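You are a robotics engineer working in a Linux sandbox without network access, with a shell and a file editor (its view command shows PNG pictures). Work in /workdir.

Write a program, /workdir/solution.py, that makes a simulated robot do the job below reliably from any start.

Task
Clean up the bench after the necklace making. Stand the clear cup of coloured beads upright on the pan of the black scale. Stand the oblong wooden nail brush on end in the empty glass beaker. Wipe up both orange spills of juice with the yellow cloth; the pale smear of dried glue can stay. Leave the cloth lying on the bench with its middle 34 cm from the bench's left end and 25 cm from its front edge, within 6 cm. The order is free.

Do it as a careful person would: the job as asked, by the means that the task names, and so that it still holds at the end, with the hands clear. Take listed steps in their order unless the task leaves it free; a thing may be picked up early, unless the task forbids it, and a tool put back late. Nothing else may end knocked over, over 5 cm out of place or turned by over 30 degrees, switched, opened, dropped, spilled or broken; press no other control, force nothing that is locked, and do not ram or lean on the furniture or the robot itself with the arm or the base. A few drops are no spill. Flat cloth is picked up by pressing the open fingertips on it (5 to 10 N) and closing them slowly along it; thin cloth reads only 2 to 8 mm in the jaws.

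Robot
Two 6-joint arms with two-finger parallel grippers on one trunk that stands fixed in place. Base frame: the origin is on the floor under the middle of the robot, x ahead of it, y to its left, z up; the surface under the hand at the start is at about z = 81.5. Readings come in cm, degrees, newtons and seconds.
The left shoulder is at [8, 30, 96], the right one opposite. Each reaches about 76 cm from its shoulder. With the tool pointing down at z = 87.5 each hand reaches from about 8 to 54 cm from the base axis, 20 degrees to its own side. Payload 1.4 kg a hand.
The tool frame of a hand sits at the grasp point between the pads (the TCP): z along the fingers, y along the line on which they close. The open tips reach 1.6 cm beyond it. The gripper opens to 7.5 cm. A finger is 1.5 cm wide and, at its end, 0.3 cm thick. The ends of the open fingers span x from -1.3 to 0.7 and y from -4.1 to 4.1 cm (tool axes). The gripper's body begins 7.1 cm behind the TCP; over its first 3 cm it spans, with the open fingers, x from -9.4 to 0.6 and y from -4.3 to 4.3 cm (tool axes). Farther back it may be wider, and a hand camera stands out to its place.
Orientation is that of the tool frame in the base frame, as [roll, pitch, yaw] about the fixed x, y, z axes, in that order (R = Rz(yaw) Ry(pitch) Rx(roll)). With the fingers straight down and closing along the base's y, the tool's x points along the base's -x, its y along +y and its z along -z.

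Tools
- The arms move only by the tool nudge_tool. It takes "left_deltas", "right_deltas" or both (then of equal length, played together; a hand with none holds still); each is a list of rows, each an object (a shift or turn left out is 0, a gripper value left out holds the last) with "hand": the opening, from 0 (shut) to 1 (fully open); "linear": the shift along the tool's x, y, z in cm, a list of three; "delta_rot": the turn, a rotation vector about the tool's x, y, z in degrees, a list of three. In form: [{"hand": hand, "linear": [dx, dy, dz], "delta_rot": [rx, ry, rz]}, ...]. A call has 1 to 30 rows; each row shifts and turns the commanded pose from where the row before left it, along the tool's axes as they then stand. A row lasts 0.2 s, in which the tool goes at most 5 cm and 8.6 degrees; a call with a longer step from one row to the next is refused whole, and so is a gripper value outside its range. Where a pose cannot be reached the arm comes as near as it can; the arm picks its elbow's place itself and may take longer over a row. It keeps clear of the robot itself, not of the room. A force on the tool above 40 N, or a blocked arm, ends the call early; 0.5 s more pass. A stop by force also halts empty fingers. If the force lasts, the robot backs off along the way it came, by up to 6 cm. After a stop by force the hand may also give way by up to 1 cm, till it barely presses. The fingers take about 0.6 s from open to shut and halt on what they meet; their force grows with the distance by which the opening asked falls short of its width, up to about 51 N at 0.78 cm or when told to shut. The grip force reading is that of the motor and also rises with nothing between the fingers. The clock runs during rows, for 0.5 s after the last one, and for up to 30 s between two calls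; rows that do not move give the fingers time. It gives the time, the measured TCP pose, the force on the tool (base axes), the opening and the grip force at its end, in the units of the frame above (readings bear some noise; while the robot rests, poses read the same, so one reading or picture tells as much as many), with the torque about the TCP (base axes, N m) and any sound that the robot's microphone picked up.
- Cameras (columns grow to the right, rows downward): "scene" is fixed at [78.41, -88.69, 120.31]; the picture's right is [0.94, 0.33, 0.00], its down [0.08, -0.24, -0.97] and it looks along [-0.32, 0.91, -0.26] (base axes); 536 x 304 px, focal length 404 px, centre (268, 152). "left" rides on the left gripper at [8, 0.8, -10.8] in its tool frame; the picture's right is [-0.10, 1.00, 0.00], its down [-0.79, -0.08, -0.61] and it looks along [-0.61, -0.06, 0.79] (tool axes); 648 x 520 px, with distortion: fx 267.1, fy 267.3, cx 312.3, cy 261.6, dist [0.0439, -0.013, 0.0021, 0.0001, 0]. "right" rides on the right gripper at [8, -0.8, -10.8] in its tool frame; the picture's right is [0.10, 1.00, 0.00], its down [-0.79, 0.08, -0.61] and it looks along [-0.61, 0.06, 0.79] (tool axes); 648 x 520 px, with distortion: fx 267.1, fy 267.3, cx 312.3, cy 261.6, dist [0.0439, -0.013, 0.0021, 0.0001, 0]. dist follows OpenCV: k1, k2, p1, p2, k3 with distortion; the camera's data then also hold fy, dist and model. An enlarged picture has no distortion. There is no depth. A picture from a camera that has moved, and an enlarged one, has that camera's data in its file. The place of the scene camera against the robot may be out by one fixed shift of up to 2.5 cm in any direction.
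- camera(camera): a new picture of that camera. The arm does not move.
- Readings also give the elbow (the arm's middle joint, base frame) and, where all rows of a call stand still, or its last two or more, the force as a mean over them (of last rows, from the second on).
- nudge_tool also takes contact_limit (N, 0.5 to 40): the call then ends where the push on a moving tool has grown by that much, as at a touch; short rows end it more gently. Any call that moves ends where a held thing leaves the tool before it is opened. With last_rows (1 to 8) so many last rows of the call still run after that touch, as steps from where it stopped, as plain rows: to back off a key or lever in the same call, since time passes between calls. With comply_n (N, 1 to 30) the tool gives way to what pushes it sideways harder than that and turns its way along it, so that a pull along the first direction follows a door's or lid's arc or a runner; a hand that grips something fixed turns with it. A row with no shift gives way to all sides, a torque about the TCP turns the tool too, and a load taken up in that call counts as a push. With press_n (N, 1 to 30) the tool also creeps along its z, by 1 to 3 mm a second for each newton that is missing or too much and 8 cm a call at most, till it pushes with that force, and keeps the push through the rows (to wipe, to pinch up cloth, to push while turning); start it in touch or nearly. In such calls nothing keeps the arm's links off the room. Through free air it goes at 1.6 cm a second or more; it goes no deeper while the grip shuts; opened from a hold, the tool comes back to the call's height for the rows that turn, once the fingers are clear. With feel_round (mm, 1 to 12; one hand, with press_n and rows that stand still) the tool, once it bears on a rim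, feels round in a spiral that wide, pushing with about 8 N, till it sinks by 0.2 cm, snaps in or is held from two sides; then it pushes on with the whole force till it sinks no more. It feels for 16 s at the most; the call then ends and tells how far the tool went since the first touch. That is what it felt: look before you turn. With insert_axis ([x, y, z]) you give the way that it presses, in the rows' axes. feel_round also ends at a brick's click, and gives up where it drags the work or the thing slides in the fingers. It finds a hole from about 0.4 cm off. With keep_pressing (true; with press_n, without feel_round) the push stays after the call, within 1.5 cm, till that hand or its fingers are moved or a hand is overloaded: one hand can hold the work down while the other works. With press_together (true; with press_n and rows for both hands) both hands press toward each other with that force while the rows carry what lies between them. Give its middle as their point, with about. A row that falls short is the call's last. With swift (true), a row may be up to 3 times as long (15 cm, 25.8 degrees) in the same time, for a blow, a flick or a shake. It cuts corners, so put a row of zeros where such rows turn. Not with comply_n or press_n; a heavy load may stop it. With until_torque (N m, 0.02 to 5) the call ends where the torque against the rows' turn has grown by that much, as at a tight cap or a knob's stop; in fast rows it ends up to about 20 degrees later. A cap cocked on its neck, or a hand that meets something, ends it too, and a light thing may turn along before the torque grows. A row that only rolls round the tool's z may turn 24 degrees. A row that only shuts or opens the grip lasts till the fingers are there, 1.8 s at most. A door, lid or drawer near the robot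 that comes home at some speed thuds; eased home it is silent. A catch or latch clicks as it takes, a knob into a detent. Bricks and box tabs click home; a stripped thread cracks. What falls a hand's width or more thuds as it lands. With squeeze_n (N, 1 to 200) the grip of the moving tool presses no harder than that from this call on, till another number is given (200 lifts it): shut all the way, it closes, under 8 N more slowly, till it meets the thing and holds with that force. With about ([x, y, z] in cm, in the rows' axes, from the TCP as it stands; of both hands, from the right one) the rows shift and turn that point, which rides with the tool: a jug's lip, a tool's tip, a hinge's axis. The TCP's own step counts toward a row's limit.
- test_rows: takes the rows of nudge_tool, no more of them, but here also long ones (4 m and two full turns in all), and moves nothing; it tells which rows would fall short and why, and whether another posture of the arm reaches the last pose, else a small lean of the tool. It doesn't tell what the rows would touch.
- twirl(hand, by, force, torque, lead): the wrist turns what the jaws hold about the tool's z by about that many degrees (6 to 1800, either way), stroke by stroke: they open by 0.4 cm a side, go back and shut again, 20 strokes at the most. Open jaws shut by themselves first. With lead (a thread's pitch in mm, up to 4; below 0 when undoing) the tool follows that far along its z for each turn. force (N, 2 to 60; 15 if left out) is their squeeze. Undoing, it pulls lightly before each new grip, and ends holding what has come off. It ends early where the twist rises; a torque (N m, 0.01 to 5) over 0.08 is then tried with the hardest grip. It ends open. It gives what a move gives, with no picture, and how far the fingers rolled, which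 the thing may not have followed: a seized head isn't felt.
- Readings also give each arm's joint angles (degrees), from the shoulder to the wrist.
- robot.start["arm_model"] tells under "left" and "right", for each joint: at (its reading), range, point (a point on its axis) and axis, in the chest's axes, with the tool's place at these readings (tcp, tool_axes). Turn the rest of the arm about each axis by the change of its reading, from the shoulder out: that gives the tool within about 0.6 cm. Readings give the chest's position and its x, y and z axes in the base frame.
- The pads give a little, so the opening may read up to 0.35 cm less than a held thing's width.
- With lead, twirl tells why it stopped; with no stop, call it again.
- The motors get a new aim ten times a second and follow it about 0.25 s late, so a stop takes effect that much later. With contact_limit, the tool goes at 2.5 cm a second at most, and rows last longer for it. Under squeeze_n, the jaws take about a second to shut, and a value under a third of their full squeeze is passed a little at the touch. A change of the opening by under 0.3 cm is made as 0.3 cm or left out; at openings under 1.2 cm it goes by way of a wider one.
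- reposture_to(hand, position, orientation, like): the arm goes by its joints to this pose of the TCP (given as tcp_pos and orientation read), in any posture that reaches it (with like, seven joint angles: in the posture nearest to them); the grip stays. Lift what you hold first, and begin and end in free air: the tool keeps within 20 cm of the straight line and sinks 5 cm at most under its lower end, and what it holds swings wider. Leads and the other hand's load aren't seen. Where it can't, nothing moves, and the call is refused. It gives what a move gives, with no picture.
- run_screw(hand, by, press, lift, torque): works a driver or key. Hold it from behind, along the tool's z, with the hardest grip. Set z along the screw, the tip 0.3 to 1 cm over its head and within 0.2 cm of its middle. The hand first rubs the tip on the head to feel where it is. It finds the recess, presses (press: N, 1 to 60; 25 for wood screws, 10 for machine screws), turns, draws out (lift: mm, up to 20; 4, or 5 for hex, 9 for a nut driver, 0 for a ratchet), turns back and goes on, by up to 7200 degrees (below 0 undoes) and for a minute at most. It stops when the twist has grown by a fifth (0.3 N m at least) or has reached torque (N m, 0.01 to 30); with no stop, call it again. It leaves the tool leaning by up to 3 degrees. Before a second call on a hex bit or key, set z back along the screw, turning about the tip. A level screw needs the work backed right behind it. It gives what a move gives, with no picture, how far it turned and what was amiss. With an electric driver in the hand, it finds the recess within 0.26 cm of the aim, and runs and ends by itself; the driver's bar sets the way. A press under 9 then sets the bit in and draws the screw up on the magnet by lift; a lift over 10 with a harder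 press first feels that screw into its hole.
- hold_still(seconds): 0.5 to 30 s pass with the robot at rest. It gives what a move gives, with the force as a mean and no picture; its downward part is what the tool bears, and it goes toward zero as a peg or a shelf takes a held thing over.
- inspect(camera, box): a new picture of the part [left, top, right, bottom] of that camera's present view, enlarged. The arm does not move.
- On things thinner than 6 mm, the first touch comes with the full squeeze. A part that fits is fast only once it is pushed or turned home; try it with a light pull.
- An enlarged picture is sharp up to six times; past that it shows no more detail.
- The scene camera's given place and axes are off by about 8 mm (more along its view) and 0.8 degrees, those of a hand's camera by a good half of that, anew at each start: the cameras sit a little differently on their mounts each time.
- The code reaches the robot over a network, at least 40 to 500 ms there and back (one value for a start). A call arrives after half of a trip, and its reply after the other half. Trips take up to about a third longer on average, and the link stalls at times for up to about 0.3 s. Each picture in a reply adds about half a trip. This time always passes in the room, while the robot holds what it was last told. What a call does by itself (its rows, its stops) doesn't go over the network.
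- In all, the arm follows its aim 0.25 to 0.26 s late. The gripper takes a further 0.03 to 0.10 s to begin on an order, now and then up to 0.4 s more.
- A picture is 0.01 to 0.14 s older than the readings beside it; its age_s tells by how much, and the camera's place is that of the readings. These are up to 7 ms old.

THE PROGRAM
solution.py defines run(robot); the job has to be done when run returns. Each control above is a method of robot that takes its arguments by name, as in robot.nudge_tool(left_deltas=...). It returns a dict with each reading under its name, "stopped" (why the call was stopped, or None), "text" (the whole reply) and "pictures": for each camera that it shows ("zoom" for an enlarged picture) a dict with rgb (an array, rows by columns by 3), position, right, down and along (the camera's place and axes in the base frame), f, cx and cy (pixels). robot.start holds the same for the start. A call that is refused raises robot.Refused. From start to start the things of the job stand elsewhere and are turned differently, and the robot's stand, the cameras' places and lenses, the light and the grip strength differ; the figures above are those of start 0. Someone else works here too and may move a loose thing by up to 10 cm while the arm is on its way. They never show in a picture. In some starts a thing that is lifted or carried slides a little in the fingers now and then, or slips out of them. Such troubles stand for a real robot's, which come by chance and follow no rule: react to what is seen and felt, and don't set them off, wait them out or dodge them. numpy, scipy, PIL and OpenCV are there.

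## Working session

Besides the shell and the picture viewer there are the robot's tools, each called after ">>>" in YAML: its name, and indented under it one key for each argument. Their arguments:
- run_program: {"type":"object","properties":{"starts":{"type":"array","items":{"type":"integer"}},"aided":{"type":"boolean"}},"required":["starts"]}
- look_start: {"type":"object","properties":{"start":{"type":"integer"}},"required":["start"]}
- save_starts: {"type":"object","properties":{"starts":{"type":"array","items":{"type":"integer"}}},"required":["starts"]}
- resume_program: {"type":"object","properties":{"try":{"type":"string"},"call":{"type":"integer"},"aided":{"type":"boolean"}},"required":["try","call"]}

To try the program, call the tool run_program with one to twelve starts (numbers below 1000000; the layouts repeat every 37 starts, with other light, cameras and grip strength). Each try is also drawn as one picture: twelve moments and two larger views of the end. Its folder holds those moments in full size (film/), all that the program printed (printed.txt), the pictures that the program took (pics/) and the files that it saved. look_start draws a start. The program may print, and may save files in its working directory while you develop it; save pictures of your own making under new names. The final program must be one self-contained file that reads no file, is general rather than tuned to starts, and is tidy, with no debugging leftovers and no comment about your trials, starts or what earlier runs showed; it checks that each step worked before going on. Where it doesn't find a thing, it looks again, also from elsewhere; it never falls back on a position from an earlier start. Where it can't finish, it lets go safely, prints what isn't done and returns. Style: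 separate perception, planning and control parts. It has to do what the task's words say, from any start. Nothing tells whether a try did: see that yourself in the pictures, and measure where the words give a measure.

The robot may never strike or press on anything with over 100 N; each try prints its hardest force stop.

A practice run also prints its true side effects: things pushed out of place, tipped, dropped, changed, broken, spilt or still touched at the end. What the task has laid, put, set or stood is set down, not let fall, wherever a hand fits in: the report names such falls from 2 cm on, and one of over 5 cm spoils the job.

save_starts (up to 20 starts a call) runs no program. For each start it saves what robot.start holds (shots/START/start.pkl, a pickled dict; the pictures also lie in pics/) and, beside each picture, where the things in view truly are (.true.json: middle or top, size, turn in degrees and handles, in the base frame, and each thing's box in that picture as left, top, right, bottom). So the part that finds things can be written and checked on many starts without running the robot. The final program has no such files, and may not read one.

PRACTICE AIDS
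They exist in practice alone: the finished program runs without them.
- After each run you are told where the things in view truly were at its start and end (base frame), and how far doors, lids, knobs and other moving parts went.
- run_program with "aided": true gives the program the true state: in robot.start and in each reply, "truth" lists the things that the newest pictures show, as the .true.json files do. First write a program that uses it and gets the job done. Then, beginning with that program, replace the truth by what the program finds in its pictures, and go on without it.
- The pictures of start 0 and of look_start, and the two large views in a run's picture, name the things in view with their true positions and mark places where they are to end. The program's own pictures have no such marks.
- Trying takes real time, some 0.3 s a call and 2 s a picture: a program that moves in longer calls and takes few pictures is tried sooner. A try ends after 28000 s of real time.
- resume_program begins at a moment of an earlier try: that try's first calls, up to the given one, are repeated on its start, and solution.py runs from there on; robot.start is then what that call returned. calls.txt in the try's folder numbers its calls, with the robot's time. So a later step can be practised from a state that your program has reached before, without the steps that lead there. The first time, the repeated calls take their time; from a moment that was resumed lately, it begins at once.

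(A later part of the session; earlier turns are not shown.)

>>> run_program:
  starts: [85,86,87,88,90,91,92,93,94,95]

```text
start 85: the program ran to its end; ended at 506 s after 235 calls; force stops 0; side effects: none; picture: runs/023_start85/film.png
truly, at the start (base frame, cm): bead cup middle [30.4, -12.2, 85.8], turned -99.0 degrees; kitchen scale pan top [61.8, -23.0, 83.3], turned -90.0 degrees; nail brush middle [43.3, 23.8, 83.2], turned 5.0 degrees; lab beaker middle [32.5, -21.4, 86.2], turned 0.0 degrees; cleaning cloth middle [56.2, 5.8, 81.6], its own corners [[43.9, 18.4, 81.6], [43.5, -5.5, 81.7], [67.7, -6.2, 81.6], [68.1, 17.7, 81.6]], 100% lying open; long workbench top [56.0, -45.0, 81.5], turned -90.0 degrees; index card middle [32.0, 27.0, 81.6], turned -90.0 degrees; kitchen scale tare button middle [51.4, -28.5, 83.4], slid to -0.0 (shut 0.0, open 0.2); rubber stamp middle [53.0, 30.0, 85.4], turned -90.0 degrees; plywood offcut middle [52.0, -34.0, 81.8], turned -40.0 degrees; kitchen scale middle [60.0, -23.0, 82.4], turned -90.0 degrees; ink pad middle [70.0, 26.0, 82.3], turned -90.0 degrees; battery charger middle [66.0, -45.0, 82.9], turned -90.0 degrees; charger switch middle [69.5, -47.7, 84.6], turned to -12.0 degrees (shut -12.0, open 12.0); battery tester middle [57.0, -60.0, 82.9], turned -98.0 degrees; test key middle [59.2, -60.3, 84.4], slid to -0.0 (shut 0.0, open 0.2)
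truly, at the end (base frame, cm): bead cup middle [60.2, -22.7, 87.6], turned -108.0 degrees; kitchen scale pan top [61.8, -23.0, 83.3], turned -90.0 degrees; nail brush middle [32.9, -20.8, 86.6], turned 119.0 degrees; lab beaker middle [32.5, -21.3, 86.2], turned 0.0 degrees; cleaning cloth middle [45.8, 7.5, 82.3], its own corners [[44.1, 11.9, 82.0], [38.7, 6.6, 81.7], [42.3, -1.6, 81.6], [54.7, 11.7, 81.8]], 28% lying open; long workbench top [56.0, -45.0, 81.5], turned -90.0 degrees; index card middle [32.0, 27.0, 81.6], turned -90.0 degrees; plywood offcut middle [52.0, -34.0, 81.8], turned -40.0 degrees; battery tester middle [57.0, -60.0, 82.9], turned -98.0 degrees; kitchen scale tare button middle [51.4, -28.5, 83.4], slid to -0.0 (shut 0.0, open 0.2); rubber stamp middle [53.0, 30.0, 85.4], turned -90.0 degrees; test key middle [59.2, -60.3, 84.4], slid to -0.0 (shut 0.0, open 0.2); rechargeable battery middle [56.0, -70.2, 82.6], turned 0.0 degrees
truly, parts that move: kitchen scale tare button slides from 0 (shut) to 2 (open) mm: -0 at the start, -0 to -0 on the way, -0 at the end; charger switch turns from -12 (shut) to 12 (open) degrees: -12 at the start, -12 to -12 on the way, -12 at the end; test key slides from 0 (shut) to 2 (open) mm: -0 at the start, -0 to -0 on the way, -0 at the end; left spring contact slides from 0 (shut) to 4 (open) mm: -0 at the start, -0 to -0 on the way, -0 at the end; right spring contact slides from 0 (shut) to 4 (open) mm: -0 at the start, -0 to -0 on the way, -0 at the end; tester spring contact slides from 0 (shut) to 4 (open) mm: -0 at the start, -0 to -0 on the way, -0 at the end; tools drawer slides from 0 (shut) to 350 (open) mm: 0 at the start, 0 to 0 on the way, 0 at the end

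start 86: the program ran to its end; ended at 362 s after 205 calls; force stops 0; side effects: none; picture: runs/023_start86/film.png
truly, at the start (base frame, cm): bead cup middle [38.0, -26.0, 85.8], turned -148.0 degrees; kitchen scale pan top [61.8, -23.0, 83.3], turned -90.0 degrees; nail brush middle [42.6, 31.5, 83.2], turned 96.0 degrees; lab beaker middle [27.3, -16.8, 86.2], turned -170.0 degrees; cleaning cloth middle [56.2, 5.8, 81.6], its own corners [[43.9, 18.4, 81.6], [43.5, -5.5, 81.7], [67.7, -6.2, 81.6], [68.1, 17.7, 81.6]], 100% lying open; long workbench top [56.0, -45.0, 81.5], turned -90.0 degrees; kitchen scale tare button middle [51.4, -28.5, 83.4], slid to -0.0 (shut 0.0, open 0.2); plywood offcut middle [52.0, -34.0, 81.8], turned -40.0 degrees; index card middle [32.0, 27.0, 81.6], turned -90.0 degrees; kitchen scale middle [60.0, -23.0, 82.4], turned -90.0 degrees; rubber stamp middle [53.0, 30.0, 85.4], turned -90.0 degrees; left spring contact middle [61.1, -43.2, 84.1], slid to -0.0 (shut 0.0, open 0.4); right spring contact middle [61.1, -46.8, 84.1], slid to -0.0 (shut 0.0, open 0.4); battery charger middle [66.0, -45.0, 82.9], turned -90.0 degrees; charger switch middle [69.5, -47.7, 84.6], turned to -12.0 degrees (shut -12.0, open 12.0); ink pad middle [70.0, 26.0, 82.3], turned -90.0 degrees
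truly, at the end (base frame, cm): bead cup middle [60.8, -22.5, 87.6], turned -160.0 degrees; kitchen scale pan top [61.8, -23.0, 83.3], turned -90.0 degrees; nail brush middle [27.1, -16.4, 86.6], turned -66.0 degrees; lab beaker middle [27.3, -16.7, 86.2], turned -170.0 degrees; cleaning cloth middle [43.8, 5.1, 82.3], its own corners [[36.9, 4.4, 82.0], [39.3, 0.6, 82.2], [49.1, -3.5, 81.6], [44.5, 17.5, 81.6]], 39% lying open; long workbench top [56.0, -45.0, 81.5], turned -90.0 degrees; index card middle [32.0, 27.0, 81.6], turned -90.0 degrees; plywood offcut middle [52.0, -34.0, 81.8], turned -40.0 degrees; kitchen scale tare button middle [51.4, -28.5, 83.4], slid to -0.0 (shut 0.0, open 0.2); rubber stamp middle [53.0, 30.0, 85.4], turned -90.0 degrees; battery tester middle [57.0, -60.0, 82.9], turned -98.0 degrees; test key middle [59.2, -60.3, 84.4], slid to -0.0 (shut 0.0, open 0.2); rechargeable battery middle [56.0, -70.2, 82.6], turned 0.0 degrees
truly, parts that move: kitchen scale tare button slides from 0 (shut) to 2 (open) mm: -0 at the start, -0 to -0 on the way, -0 at the end; left spring contact slides from 0 (shut) to 4 (open) mm: -0 at the start, -0 to -0 on the way, -0 at the end; right spring contact slides from 0 (shut) to 4 (open) mm: -0 at the start, -0 to -0 on the way, -0 at the end; charger switch turns from -12 (shut) to 12 (open) degrees: -12 at the start, -12 to -12 on the way, -12 at the end; test key slides from 0 (shut) to 2 (open) mm: -0 at the start, -0 to -0 on the way, -0 at the end; tester spring contact slides from 0 (shut) to 4 (open) mm: -0 at the start, -0 to -0 on the way, -0 at the end

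start 87: the program ran to its end; ended at 302 s after 150 calls; force stops 0; side effects: none; picture: runs/023_start87/film.png
truly, at the start (base frame, cm): bead cup middle [36.8, -11.2, 85.8], turned 47.0 degrees; kitchen scale pan top [61.8, -23.0, 83.3], turned -90.0 degrees; nail brush middle [43.9, 27.2, 83.2], turned 94.0 degrees; lab beaker middle [29.8, -23.4, 86.2], turned 63.0 degrees; cleaning cloth middle [56.2, 5.8, 81.6], its own corners [[43.9, 18.4, 81.6], [43.5, -5.5, 81.7], [67.7, -6.2, 81.6], [68.1, 17.7, 81.6]], 100% lying open; long workbench top [56.0, -45.0, 81.5], turned -90.0 degrees; index card middle [32.0, 27.0, 81.6], turned -90.0 degrees; kitchen scale tare button middle [51.4, -28.5, 83.4], slid to -0.0 (shut 0.0, open 0.2); rubber stamp middle [53.0, 30.0, 85.4], turned -90.0 degrees; plywood offcut middle [52.0, -34.0, 81.8], turned -40.0 degrees; kitchen scale middle [60.0, -23.0, 82.4], turned -90.0 degrees; left spring contact middle [61.1, -43.2, 84.1], slid to -0.0 (shut 0.0, open 0.4); right spring contact middle [61.1, -46.8, 84.1], slid to -0.0 (shut 0.0, open 0.4); ink pad middle [70.0, 26.0, 82.3], turned -90.0 degrees; battery charger middle [66.0, -45.0, 82.9], turned -90.0 degrees; battery tester middle [57.0, -60.0, 82.9], turned -98.0 degrees
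truly, at the end (base frame, cm): bead cup middle [59.9, -23.0, 87.6], turned -7.0 degrees; kitchen scale pan top [61.8, -23.0, 83.3], turned -90.0 degrees; nail brush middle [30.2, -22.8, 86.6], turned -68.0 degrees; lab beaker middle [29.9, -23.3, 86.2], turned 64.0 degrees; cleaning cloth middle [45.7, 7.6, 82.4], its own corners [[38.8, 6.2, 81.8], [43.4, 0.8, 81.7], [49.1, -1.7, 81.6], [46.9, 20.4, 81.6]], 37% lying open; long workbench top [56.0, -45.0, 81.5], turned -90.0 degrees; index card middle [32.0, 27.0, 81.6], turned -90.0 degrees; tester spring contact middle [52.1, -59.3, 84.1], slid to -0.0 (shut 0.0, open 0.4); plywood offcut middle [52.0, -34.0, 81.8], turned -40.0 degrees; rubber stamp middle [53.0, 30.0, 85.4], turned -90.0 degrees; battery tester middle [57.0, -60.0, 82.9], turned -98.0 degrees; test key middle [59.2, -60.3, 84.4], slid to -0.0 (shut 0.0, open 0.2); kitchen scale tare button middle [51.4, -28.5, 83.4], slid to -0.0 (shut 0.0, open 0.2); rechargeable battery middle [56.0, -70.2, 82.6], turned 0.0 degrees; right spring contact middle [61.1, -46.8, 84.1], slid to -0.0 (shut 0.0, open 0.4)
truly, parts that move: kitchen scale tare button slides from 0 (shut) to 2 (open) mm: -0 at the start, -0 to -0 on the way, -0 at the end; left spring contact slides from 0 (shut) to 4 (open) mm: -0 at the start, -0 to -0 on the way, -0 at the end; right spring contact slides from 0 (shut) to 4 (open) mm: -0 at the start, -0 to -0 on the way, -0 at the end; test key slides from 0 (shut) to 2 (open) mm: -0 at the start, -0 to -0 on the way, -0 at the end; charger switch turns from -12 (shut) to 12 (open) degrees: -12 at the start, -12 to -12 on the way, -12 at the end; tester spring contact slides from 0 (shut) to 4 (open) mm: -0 at the start, -0 to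 -0 on the way, -0 at the end; tools drawer slides from 0 (shut) to 350 (open) mm: 0 at the start, 0 to 0 on the way, 0 at the end

start 88: the program ran to its end; ended at 428 s after 214 calls; force stops 0; side effects: none; picture: runs/023_start88/film.png
truly, at the start (base frame, cm): bead cup middle [42.8, -34.0, 85.8], turned 88.0 degrees; kitchen scale pan top [61.8, -33.0, 83.3], turned -90.0 degrees; nail brush middle [41.7, 22.1, 83.2], turned 10.0 degrees; lab beaker middle [31.6, -20.5, 86.2], turned 88.0 degrees; cleaning cloth middle [56.2, -4.2, 81.6], its own corners [[43.9, 8.4, 81.6], [43.5, -15.5, 81.7], [67.7, -16.2, 81.6], [68.1, 7.7, 81.6]], 100% lying open; long workbench top [56.0, -55.0, 81.5], turned -90.0 degrees; index card middle [32.0, 17.0, 81.6], turned -90.0 degrees; rubber stamp middle [53.0, 20.0, 85.4], turned -90.0 degrees; plywood offcut middle [52.0, -44.0, 81.8], turned -40.0 degrees; ink pad middle [70.0, 16.0, 82.3], turned -90.0 degrees; battery tray middle [56.0, -84.0, 82.4], turned -90.0 degrees; battery charger middle [66.0, -55.0, 82.9], turned -90.0 degrees; rechargeable battery middle [56.0, -88.2, 82.6], turned 0.0 degrees; kitchen scale middle [60.0, -33.0, 82.4], turned -90.0 degrees; charger switch middle [69.5, -57.7, 84.6], turned to -12.0 degrees (shut -12.0, open 12.0)
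truly, at the end (base frame, cm): bead cup middle [60.5, -32.8, 87.6], turned 69.0 degrees; kitchen scale pan top [61.8, -33.0, 83.3], turned -90.0 degrees; nail brush middle [32.1, -20.5, 86.6], turned 119.0 degrees; lab beaker middle [31.6, -20.4, 86.2], turned 89.0 degrees; cleaning cloth middle [44.3, -5.2, 82.5], its own corners [[40.3, -3.4, 81.9], [37.8, -7.8, 81.9], [47.7, -11.4, 81.6], [45.3, 5.7, 81.6]], 24% lying open; long workbench top [56.0, -55.0, 81.5], turned -90.0 degrees; plywood offcut middle [52.0, -44.0, 81.8], turned -40.0 degrees; index card middle [32.0, 17.0, 81.6], turned -90.0 degrees
truly, parts that move: charger switch turns from -12 (shut) to 12 (open) degrees: -12 at the start, -12 to -12 on the way, -12 at the end; kitchen scale tare button slides from 0 (shut) to 2 (open) mm: -0 at the start, -0 to -0 on the way, -0 at the end; left spring contact slides from 0 (shut) to 4 (open) mm: -0 at the start, -0 to -0 on the way, -0 at the end; right spring contact slides from 0 (shut) to 4 (open) mm: -0 at the start, -0 to -0 on the way, -0 at the end; tester spring contact slides from 0 (shut) to 4 (open) mm: -0 at the start, -0 to -0 on the way, -0 at the end; test key slides from 0 (shut) to 2 (open) mm: -0 at the start, -0 to -0 on the way, -0 at the end

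start 90: the program ran to its end; ended at 467 s after 226 calls; force stops 0; side effects: none; picture: runs/023_start90/film.png
truly, at the start (base frame, cm): bead cup middle [36.9, -25.5, 85.8], turned 73.0 degrees; kitchen scale pan top [61.8, -23.0, 83.3], turned -90.0 degrees; nail brush middle [44.9, 28.1, 83.2], turned 68.0 degrees; lab beaker middle [39.5, -13.7, 86.2], turned 72.0 degrees; cleaning cloth middle [56.2, 5.8, 81.6], its own corners [[43.9, 18.4, 81.6], [43.5, -5.5, 81.7], [67.7, -6.2, 81.6], [68.1, 17.7, 81.6]], 100% lying open; long workbench top [56.0, -45.0, 81.5], turned -90.0 degrees; kitchen scale tare button middle [51.4, -28.5, 83.4], slid to -0.0 (shut 0.0, open 0.2); plywood offcut middle [52.0, -34.0, 81.8], turned -40.0 degrees; index card middle [32.0, 27.0, 81.6], turned -90.0 degrees; kitchen scale middle [60.0, -23.0, 82.4], turned -90.0 degrees; rubber stamp middle [53.0, 30.0, 85.4], turned -90.0 degrees; right spring contact middle [61.1, -46.8, 84.1], slid to -0.0 (shut 0.0, open 0.4); battery charger middle [66.0, -45.0, 82.9], turned -90.0 degrees; ink pad middle [70.0, 26.0, 82.3], turned -90.0 degrees; plywood offcut middle [73.0, -12.0, 81.8], turned -110.0 degrees; battery tester middle [57.0, -60.0, 82.9], turned -98.0 degrees
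truly, at the end (base frame, cm): bead cup middle [60.2, -23.1, 87.6], turned 48.0 degrees; kitchen scale pan top [61.8, -23.0, 83.3], turned -90.0 degrees; nail brush middle [40.1, -13.8, 86.6], turned 130.0 degrees; lab beaker middle [39.6, -13.6, 86.2], turned 73.0 degrees; cleaning cloth middle [46.5, 7.1, 82.5], its own corners [[41.5, 7.3, 82.0], [42.5, 3.6, 82.0], [48.6, -1.1, 81.6], [50.1, 16.1, 81.6]], 26% lying open; long workbench top [56.0, -45.0, 81.5], turned -90.0 degrees; index card middle [32.0, 27.0, 81.6], turned -90.0 degrees; plywood offcut middle [52.0, -34.0, 81.8], turned -40.0 degrees; kitchen scale tare button middle [51.4, -28.5, 83.4], slid to -0.0 (shut 0.0, open 0.2); battery tester middle [57.0, -60.0, 82.9], turned -98.0 degrees; test key middle [59.2, -60.3, 84.4], slid to -0.0 (shut 0.0, open 0.2); rubber stamp middle [53.0, 30.0, 85.4], turned -90.0 degrees; rechargeable battery middle [56.0, -70.2, 82.6], turned 0.0 degrees
truly, parts that move: kitchen scale tare button slides from 0 (shut) to 2 (open) mm: -0 at the start, -0 to -0 on the way, -0 at the end; right spring contact slides from 0 (shut) to 4 (open) mm: -0 at the start, -0 to -0 on the way, -0 at the end; test key slides from 0 (shut) to 2 (open) mm: -0 at the start, -0 to -0 on the way, -0 at the end; left spring contact slides from 0 (shut) to 4 (open) mm: -0 at the start, -0 to -0 on the way, -0 at the end; charger switch turns from -12 (shut) to 12 (open) degrees: -12 at the start, -12 to -12 on the way, -12 at the end; tester spring contact slides from 0 (shut) to 4 (open) mm: -0 at the start, -0 to -0 on the way, -0 at the end

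start 91: the program ran to its end; ended at 340 s after 183 calls; force stops 0; side effects: none; picture: runs/023_start91/film.png
truly, at the start (base frame, cm): bead cup middle [42.6, -11.6, 85.8], turned 111.0 degrees; kitchen scale pan top [61.8, -23.0, 83.3], turned -90.0 degrees; nail brush middle [45.6, 22.1, 83.2], turned 23.0 degrees; lab beaker middle [30.8, -19.3, 86.2], turned -108.0 degrees; cleaning cloth middle [56.2, 5.8, 81.6], its own corners [[43.9, 18.4, 81.6], [43.5, -5.5, 81.7], [67.7, -6.2, 81.6], [68.1, 17.7, 81.6]], 100% lying open; long workbench top [56.0, -45.0, 81.5], turned -90.0 degrees; index card middle [32.0, 27.0, 81.6], turned -90.0 degrees; kitchen scale tare button middle [51.4, -28.5, 83.4], slid to -0.0 (shut 0.0, open 0.2); rubber stamp middle [53.0, 30.0, 85.4], turned -90.0 degrees; plywood offcut middle [52.0, -34.0, 81.8], turned -40.0 degrees; kitchen scale middle [60.0, -23.0, 82.4], turned -90.0 degrees; ink pad middle [70.0, 26.0, 82.3], turned -90.0 degrees; battery charger middle [66.0, -45.0, 82.9], turned -90.0 degrees; battery tester middle [57.0, -60.0, 82.9], turned -98.0 degrees; test key middle [59.2, -60.3, 84.4], slid to -0.0 (shut 0.0, open 0.2); plywood offcut middle [73.0, -12.0, 81.8], turned -110.0 degrees
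truly, at the end (base frame, cm): bead cup middle [61.1, -23.4, 87.6], turned 113.0 degrees; kitchen scale pan top [61.8, -23.0, 83.3], turned -90.0 degrees; lab beaker middle [30.7, -19.3, 86.2], turned -108.0 degrees; cleaning cloth middle [45.7, 7.2, 82.4], its own corners [[43.4, 8.3, 82.5], [41.3, 4.1, 83.3], [41.4, -1.6, 81.6], [51.4, 13.3, 81.6]], 26% lying open; long workbench top [56.0, -45.0, 81.5], turned -90.0 degrees; index card middle [32.0, 27.0, 81.6], turned -90.0 degrees; plywood offcut middle [52.0, -34.0, 81.8], turned -40.0 degrees; kitchen scale tare button middle [51.4, -28.5, 83.4], slid to -0.0 (shut 0.0, open 0.2); battery tester middle [57.0, -60.0, 82.9], turned -98.0 degrees; rubber stamp middle [53.0, 30.0, 85.4], turned -90.0 degrees; test key middle [59.2, -60.3, 84.4], slid to -0.0 (shut 0.0, open 0.2); rechargeable battery middle [56.0, -70.2, 82.6], turned 0.0 degrees
truly, parts that move: kitchen scale tare button slides from 0 (shut) to 2 (open) mm: -0 at the start, -0 to -0 on the way, -0 at the end; test key slides from 0 (shut) to 2 (open) mm: -0 at the start, -0 to -0 on the way, -0 at the end; left spring contact slides from 0 (shut) to 4 (open) mm: -0 at the start, -0 to -0 on the way, -0 at the end; right spring contact slides from 0 (shut) to 4 (open) mm: -0 at the start, -0 to -0 on the way, -0 at the end; charger switch turns from -12 (shut) to 12 (open) degrees: -12 at the start, -12 to -12 on the way, -12 at the end; tester spring contact slides from 0 (shut) to 4 (open) mm: -0 at the start, -0 to -0 on the way, -0 at the end; tools drawer slides from 0 (shut) to 350 (open) mm: 0 at the start, 0 to 0 on the way, 0 at the end

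start 92: the program ran to its end; ended at 433 s after 208 calls; force stops 0; side effects: none; picture: runs/023_start92/film.png
truly, at the start (base frame, cm): bead cup middle [42.5, -35.2, 85.8], turned -109.0 degrees; kitchen scale pan top [61.8, -33.0, 83.3], turned -90.0 degrees; nail brush middle [48.2, 14.9, 83.2], turned 88.0 degrees; lab beaker middle [38.9, -22.0, 86.2], turned 29.0 degrees; cleaning cloth middle [56.2, -4.2, 81.6], its own corners [[43.9, 8.4, 81.6], [43.5, -15.5, 81.7], [67.7, -16.2, 81.6], [68.1, 7.7, 81.6]], 100% lying open; long workbench top [56.0, -55.0, 81.5], turned -90.0 degrees; index card middle [32.0, 17.0, 81.6], turned -90.0 degrees; rubber stamp middle [53.0, 20.0, 85.4], turned -90.0 degrees; tester spring contact middle [52.1, -69.3, 84.1], slid to -0.0 (shut 0.0, open 0.4); plywood offcut middle [52.0, -44.0, 81.8], turned -40.0 degrees; ink pad middle [70.0, 16.0, 82.3], turned -90.0 degrees; battery tester middle [57.0, -70.0, 82.9], turned -98.0 degrees; battery tray middle [56.0, -84.0, 82.4], turned -90.0 degrees; rechargeable battery middle [56.0, -84.2, 82.6], turned 0.0 degrees; battery charger middle [66.0, -55.0, 82.9], turned -90.0 degrees; kitchen scale middle [60.0, -33.0, 82.4], turned -90.0 degrees
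truly, at the end (base frame, cm): bead cup middle [59.7, -32.7, 87.6], turned -129.0 degrees; kitchen scale pan top [61.8, -33.0, 83.3], turned -90.0 degrees; nail brush middle [39.9, -22.4, 86.6], turned -64.0 degrees; lab beaker middle [39.0, -22.0, 86.2], turned 30.0 degrees; cleaning cloth middle [44.8, -4.8, 82.5], its own corners [[40.6, -2.9, 83.1], [37.9, -4.6, 82.1], [42.0, -13.9, 81.6], [50.6, 3.2, 81.6]], 30% lying open; long workbench top [56.0, -55.0, 81.5], turned -90.0 degrees; plywood offcut middle [52.0, -44.0, 81.8], turned -40.0 degrees; tester spring contact middle [52.1, -69.3, 84.1], slid to -0.0 (shut 0.0, open 0.4); index card middle [30.3, 17.8, 81.6], turned -104.0 degrees
truly, parts that move: tester spring contact slides from 0 (shut) to 4 (open) mm: -0 at the start, -0 to -0 on the way, -0 at the end; charger switch turns from -12 (shut) to 12 (open) degrees: -12 at the start, -12 to -12 on the way, -12 at the end; kitchen scale tare button slides from 0 (shut) to 2 (open) mm: -0 at the start, -0 to -0 on the way, -0 at the end; left spring contact slides from 0 (shut) to 4 (open) mm: -0 at the start, -0 to -0 on the way, -0 at the end; right spring contact slides from 0 (shut) to 4 (open) mm: -0 at the start, -0 to -0 on the way, -0 at the end; test key slides from 0 (shut) to 2 (open) mm: -0 at the start, -0 to -0 on the way, -0 at the end

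start 93: the program ran to its end; ended at 338 s after 173 calls; force stops 0; side effects: none; picture: runs/023_start93/film.png
truly, at the start (base frame, cm): bead cup middle [39.6, -24.5, 85.8], turned 173.0 degrees; kitchen scale pan top [61.8, -33.0, 83.3], turned -90.0 degrees; nail brush middle [45.9, 25.4, 83.2], turned -62.0 degrees; lab beaker middle [24.2, -19.8, 86.2], turned -147.0 degrees; cleaning cloth middle [56.2, -4.2, 81.6], its own corners [[43.9, 8.4, 81.6], [43.5, -15.5, 81.7], [67.7, -16.2, 81.6], [68.1, 7.7, 81.6]], 100% lying open; index card middle [32.0, 17.0, 81.6], turned -90.0 degrees; rubber stamp middle [53.0, 20.0, 85.4], turned -90.0 degrees; kitchen scale tare button middle [51.4, -38.5, 83.4], slid to -0.0 (shut 0.0, open 0.2); plywood offcut middle [52.0, -44.0, 81.8], turned -40.0 degrees; kitchen scale middle [60.0, -33.0, 82.4], turned -90.0 degrees; ink pad middle [70.0, 16.0, 82.3], turned -90.0 degrees; right spring contact middle [61.1, -56.8, 84.1], slid to -0.0 (shut 0.0, open 0.4); plywood offcut middle [73.0, -22.0, 81.8], turned -110.0 degrees; battery charger middle [66.0, -55.0, 82.9], turned -90.0 degrees
truly, at the end (base frame, cm): bead cup middle [60.1, -32.7, 87.6], turned 134.0 degrees; kitchen scale pan top [61.8, -33.0, 83.3], turned -90.0 degrees; nail brush middle [24.4, -19.7, 86.6], turned 109.0 degrees; lab beaker middle [24.4, -19.8, 86.2], turned -147.0 degrees; cleaning cloth middle [45.6, -4.8, 82.6], its own corners [[41.4, -4.3, 85.0], [39.7, -2.9, 83.7], [45.7, -13.4, 81.6], [47.9, 2.8, 81.6]], 25% lying open; long workbench top [56.0, -55.0, 81.5], turned -90.0 degrees; plywood offcut middle [52.0, -44.0, 81.8], turned -40.0 degrees; kitchen scale tare button middle [51.4, -38.5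, 83.4], slid to -0.0 (shut 0.0, open 0.2); index card middle [29.2, 18.1, 81.6], turned -112.0 degrees
truly, parts that move: kitchen scale tare button slides from 0 (shut) to 2 (open) mm: -0 at the start, -0 to -0 on the way, -0 at the end; right spring contact slides from 0 (shut) to 4 (open) mm: -0 at the start, -0 to -0 on the way, -0 at the end; left spring contact slides from 0 (shut) to 4 (open) mm: -0 at the start, -0 to -0 on the way, -0 at the end; charger switch turns from -12 (shut) to 12 (open) degrees: -12 at the start, -12 to -12 on the way, -12 at the end; tester spring contact slides from 0 (shut) to 4 (open) mm: -0 at the start, -0 to -0 on the way, -0 at the end; test key slides from 0 (shut) to 2 (open) mm: -0 at the start, -0 to -0 on the way, -0 at the end

start 94: the program ran to its end; ended at 425 s after 197 calls; force stops 0; side effects: none; picture: runs/023_start94/film.png
truly, at the start (base frame, cm): bead cup middle [41.1, -28.8, 85.8], turned 163.0 degrees; kitchen scale pan top [61.8, -33.0, 83.3], turned -90.0 degrees; nail brush middle [44.8, 17.8, 83.2], turned -78.0 degrees; lab beaker middle [27.9, -21.5, 86.2], turned -25.0 degrees; cleaning cloth middle [56.2, -4.2, 81.6], its own corners [[43.9, 8.4, 81.6], [43.5, -15.5, 81.7], [67.7, -16.2, 81.6], [68.1, 7.7, 81.6]], 100% lying open; long workbench top [56.0, -55.0, 81.5], turned -90.0 degrees; index card middle [32.0, 17.0, 81.6], turned -90.0 degrees; rubber stamp middle [53.0, 20.0, 85.4], turned -90.0 degrees; plywood offcut middle [52.0, -44.0, 81.8], turned -40.0 degrees; ink pad middle [70.0, 16.0, 82.3], turned -90.0 degrees; kitchen scale tare button middle [51.4, -38.5, 83.4], slid to -0.0 (shut 0.0, open 0.2); left spring contact middle [61.1,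 -53.2, 84.1], slid to -0.0 (shut 0.0, open 0.4); battery tray middle [56.0, -84.0, 82.4], turned -90.0 degrees; battery charger middle [66.0, -55.0, 82.9], turned -90.0 degrees; rechargeable battery middle [56.0, -88.2, 82.6], turned 0.0 degrees; kitchen scale middle [60.0, -33.0, 82.4], turned -90.0 degrees
truly, at the end (base frame, cm): bead cup middle [59.5, -32.8, 87.6], turned 132.0 degrees; kitchen scale pan top [61.8, -33.0, 83.3], turned -90.0 degrees; nail brush middle [27.9, -21.0, 86.6], turned -30.0 degrees; lab beaker middle [28.1, -21.3, 86.2], turned -25.0 degrees; cleaning cloth middle [47.1, -2.6, 82.5], its own corners [[43.1, -1.8, 81.8], [42.9, -4.3, 84.2], [45.7, -13.8, 82.5], [51.7, 7.6, 81.6]], 32% lying open; long workbench top [56.0, -55.0, 81.5], turned -90.0 degrees; plywood offcut middle [52.0, -44.0, 81.8], turned -40.0 degrees; kitchen scale tare button middle [51.4, -38.5, 83.4], slid to -0.0 (shut 0.0, open 0.2); index card middle [32.0, 17.0, 81.6], turned -90.0 degrees; left spring contact middle [61.1, -53.2, 84.1], slid to -0.0 (shut 0.0, open 0.4)
truly, parts that move: kitchen scale tare button slides from 0 (shut) to 2 (open) mm: -0 at the start, -0 to -0 on the way, -0 at the end; left spring contact slides from 0 (shut) to 4 (open) mm: -0 at the start, -0 to -0 on the way, -0 at the end; right spring contact slides from 0 (shut) to 4 (open) mm: -0 at the start, -0 to -0 on the way, -0 at the end; charger switch turns from -12 (shut) to 12 (open) degrees: -12 at the start, -12 to -12 on the way, -12 at the end; tester spring contact slides from 0 (shut) to 4 (open) mm: -0 at the start, -0 to -0 on the way, -0 at the end; test key slides from 0 (shut) to 2 (open) mm: -0 at the start, -0 to -0 on the way, -0 at the end

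start 95: the program ran to its end; ended at 465 s after 225 calls; force stops 0; side effects: none; picture: runs/023_start95/film.png
truly, at the start (base frame, cm): bead cup middle [38.5, -34.9, 85.8], turned -24.0 degrees; kitchen scale pan top [61.8, -33.0, 83.3], turned -90.0 degrees; nail brush middle [43.9, 19.1, 83.2], turned -47.0 degrees; lab beaker middle [26.3, -21.8, 86.2], turned -139.0 degrees; cleaning cloth middle [56.2, -4.2, 81.6], its own corners [[43.9, 8.4, 81.6], [43.5, -15.5, 81.7], [67.7, -16.2, 81.6], [68.1, 7.7, 81.6]], 100% lying open; long workbench top [56.0, -55.0, 81.5], turned -90.0 degrees; kitchen scale tare button middle [51.4, -38.5, 83.4], slid to -0.0 (shut 0.0, open 0.2); kitchen scale middle [60.0, -33.0, 82.4], turned -90.0 degrees; plywood offcut middle [52.0, -44.0, 81.8], turned -40.0 degrees; index card middle [32.0, 17.0, 81.6], turned -90.0 degrees; rubber stamp middle [53.0, 20.0, 85.4], turned -90.0 degrees; plywood offcut middle [73.0, -22.0, 81.8], turned -110.0 degrees; left spring contact middle [61.1, -53.2, 84.1], slid to -0.0 (shut 0.0, open 0.4); right spring contact middle [61.1, -56.8, 84.1], slid to -0.0 (shut 0.0, open 0.4); battery charger middle [66.0, -55.0, 82.9], turned -90.0 degrees; ink pad middle [70.0, 16.0, 82.3], turned -90.0 degrees
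truly, at the end (base frame, cm): bead cup middle [59.7, -32.8, 87.6], turned -44.0 degrees; kitchen scale pan top [61.8, -33.0, 83.3], turned -90.0 degrees; nail brush middle [26.3, -21.4, 86.6], turned 109.0 degrees; lab beaker middle [26.3, -21.8, 86.2], turned -140.0 degrees; cleaning cloth middle [47.6, -3.2, 82.6], its own corners [[41.7, -2.8, 81.6], [41.1, -5.0, 81.7], [44.6, -11.2, 81.6], [54.6, -5.3, 81.6]], 23% lying open; long workbench top [56.0, -55.0, 81.5], turned -90.0 degrees; plywood offcut middle [52.0, -44.0, 81.8], turned -40.0 degrees; index card middle [32.0, 17.0, 81.6], turned -90.0 degrees; tester spring contact middle [52.1, -69.3, 84.1], slid to -0.0 (shut 0.0, open 0.4)
truly, parts that move: kitchen scale tare button slides from 0 (shut) to 2 (open) mm: -0 at the start, -0 to -0 on the way, -0 at the end; left spring contact slides from 0 (shut) to 4 (open) mm: -0 at the start, -0 to -0 on the way, -0 at the end; right spring contact slides from 0 (shut) to 4 (open) mm: -0 at the start, -0 to -0 on the way, -0 at the end; charger switch turns from -12 (shut) to 12 (open) degrees: -12 at the start, -12 to -12 on the way, -12 at the end; tester spring contact slides from 0 (shut) to 4 (open) mm: -0 at the start, -0 to -0 on the way, -0 at the end; test key slides from 0 (shut) to 2 (open) mm: -0 at the start, -0 to -0 on the way, -0 at the end
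```

```bash
cd /workdir; python3 dev/sum.py 023; python3 dev/endv.py $(cd runs; ls -d 023_*)
```

```text
023_start87 cg 0.5 19.2; bg 3.5 46.2; rim 0.69; J 44.05 A570; pinch 0.19; J 0.0 A205; END 302s real 621 cpu 20
023_start86 cg 0.43 17.9; 
   !62 Planning anew: the brush has moved.
     bg 3.51 46.9; rim 1.0; J 42.84 A564; pinch 0.5; J 0.07 A192; pinch 0.29; J 0.07 A199; END 362s real 907 cpu 26
023_start91 cg 0.51 18.9; bg 3.53 45.1; TURN; bg 3.5 45.3; rim 0.98; J 44.14 A562; pinch 0.45; J 2.88 A176; pinch 0.35; J 0.0 A145; END 340s real 1011 cpu 25
023_start93 cg 0.49 18.6; bg 3.48 54.7; rim 0.95; J 42.39 A565; pinch 0.23; J 1.6 A167; pinch 0.46; J 0.0 A136; END 338s real 1199 cpu 21
023_start92 cg 0.47 17.8; bg 3.52 50.7; TURN; bg 3.5 51.0; rim 0.89; rim 0.82; rim 0.90; rim 0.81; J 43.67 A555; pinch 0.24; J 2.11 A170; pinch 0.47; J 0.0 A158; END 433s real 1213 cpu 29
023_start90 cg 0.48 18.9; 
   !49 Looking again: the scale is not under the cup.
     cg 0.48 18.5; bg 3.5 46.6; rim 0.84; J 44.03 A553; pinch 0.22; J 0.32 A167; pinch 0.48; J 0.0 A158; END 466s real 1246 cpu 29
023_start95 cg 0.49 18.6; bg 3.5 54.9; 
   !68 Looking again: the left arm stopped: stopped in row 22 left hand: the held thing left the tool; the commanded 
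     bg 3.5 55.1; rim 1.0; J 41.89 A677; pinch 0.23; J 5.22 A152; pinch 0.65; J 0.0 A133; END 465s real 1302 cpu 29
023_start94 cg 0.47 17.8; bg 3.51 46.7; rim 0.99; J 42.59 A565; pinch 0.2; J 0.56 A184; pinch 0.62; J 2.27 A152; pinch 0.31; J 0.0 A151; END 424s real 1339 cpu 22
023_start85 cg 0.48 18.3; bg 3.54 45.1; TURN; bg 3.5 45.3; rim 0.75; J 43.29 A569; pinch 0.2; J 2.5 A148; pinch 0.37; J 0.0 A148; pinch 0.49; J 0.0 A155; END 506s real 1352 cpu 29
023_start88 cg 0.47 17.4; bg 3.53 46.2; TURN; bg 3.5 46.7; rim 0.95; J 42.48 A544; pinch 0.25; J 2.68 A149; pinch 0.43; J 0.65 A131; pinch 0.47; J 0.0 A116; END 428s real 1597 cpu 26
```

View /workdir/view/a.png

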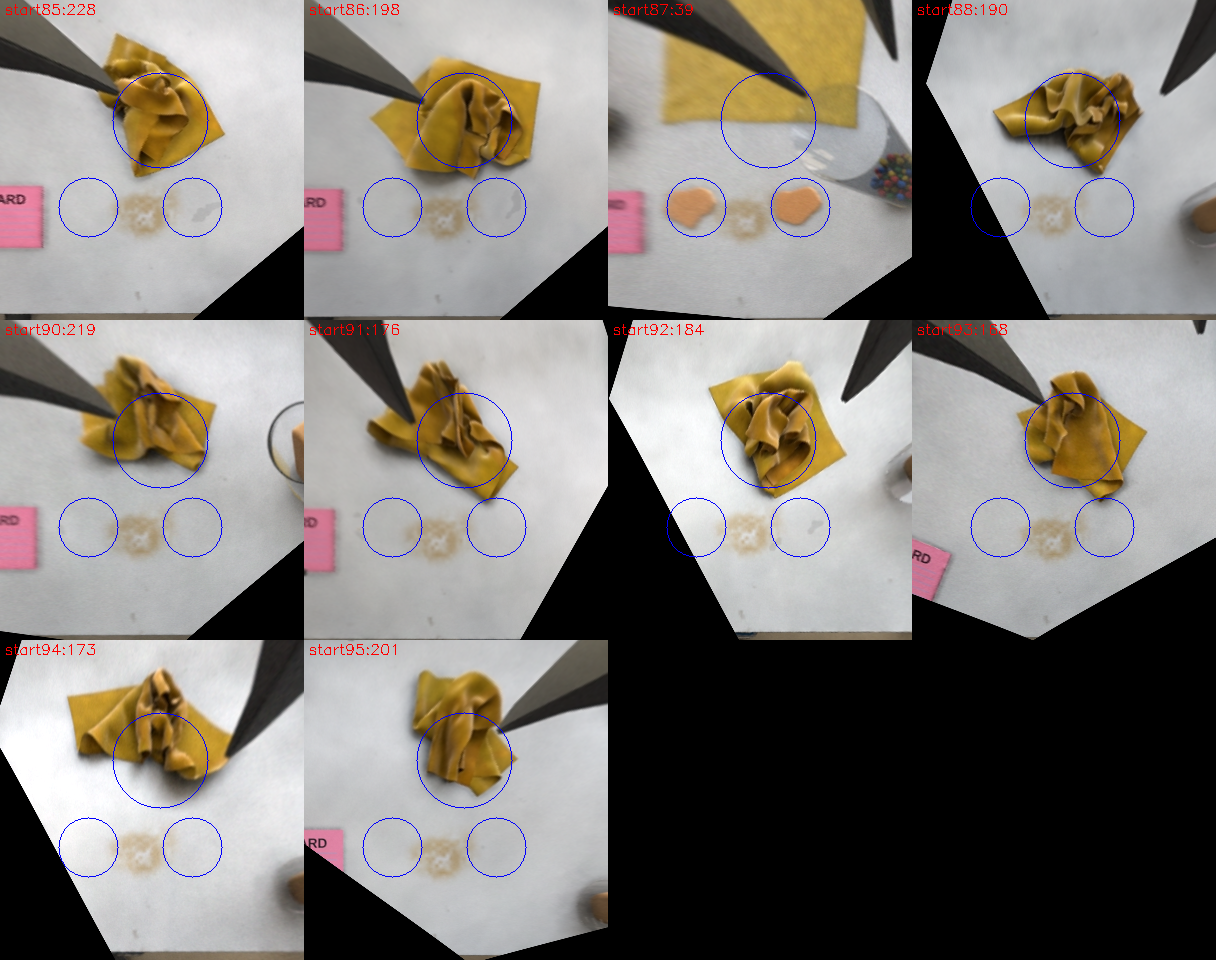

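```bash
cd /workdir; sed -i 's/A\[-17:\]/A[-16:]/' dev/endv.py; for r in 92 93; do grep -E "drag|juice|pinched" runs/023_start$r/out.txt | sed 's/array//g' | cut -c1-170; done; python3 dev/endv.py 023_start87 $(for r in 92 93; do grep -oE "^\[[0-9]+ [0-9]+s\] juice" runs/023_start$r/out.txt | sed -E "s/\[([0-9]+).*/023_start$r:\1/"; done)
```

```text
[124 243s] juice 43.67 [34.32 -1.41 81.5 ] cloth area 555
[124 243s] drag right [(([47., -4., 83.]), 0, 10), (([27.,  0., 84.]), 0, 0), (([48., -4., 84.]), 0, 15)]
[135 274s] pinched 0.24 [47.47 -3.39 83.64]
[150 320s] juice 2.11 [34.16  7.13 81.5 ] cloth area 170
[150 320s] drag right [(([45.,  0., 83.]), 15, 10), (([28.,  6., 84.]), 15, 5), (([46., -4., 84.]), 15, 10)]
[161 343s] pinched 0.47 [45.06 -0.08 84.24]
[171 373s] juice 0.0  cloth area 158
[88 151s] juice 42.39 [34.02 -1.07 81.5 ] cloth area 565
[88 151s] drag right [(([47., -3., 83.]), 0, 10), (([27.,  1., 84.]), 0, 0), (([48., -4., 84.]), 0, 15)]
[100 180s] pinched 0.23 [46.43 -3.45 83.97]
[113 220s] juice 1.6 [33.9   7.34 81.5 ] cloth area 167
[113 220s] drag right [(([45., -1., 83.]), 0, 10), (([27.,  6., 84.]), 0, 5), (([46., -4., 84.]), 0, 10)]
[124 246s] pinched 0.46 [44.63 -1.23 83.96]
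[137 290s] juice 0.0  cloth area 136
```

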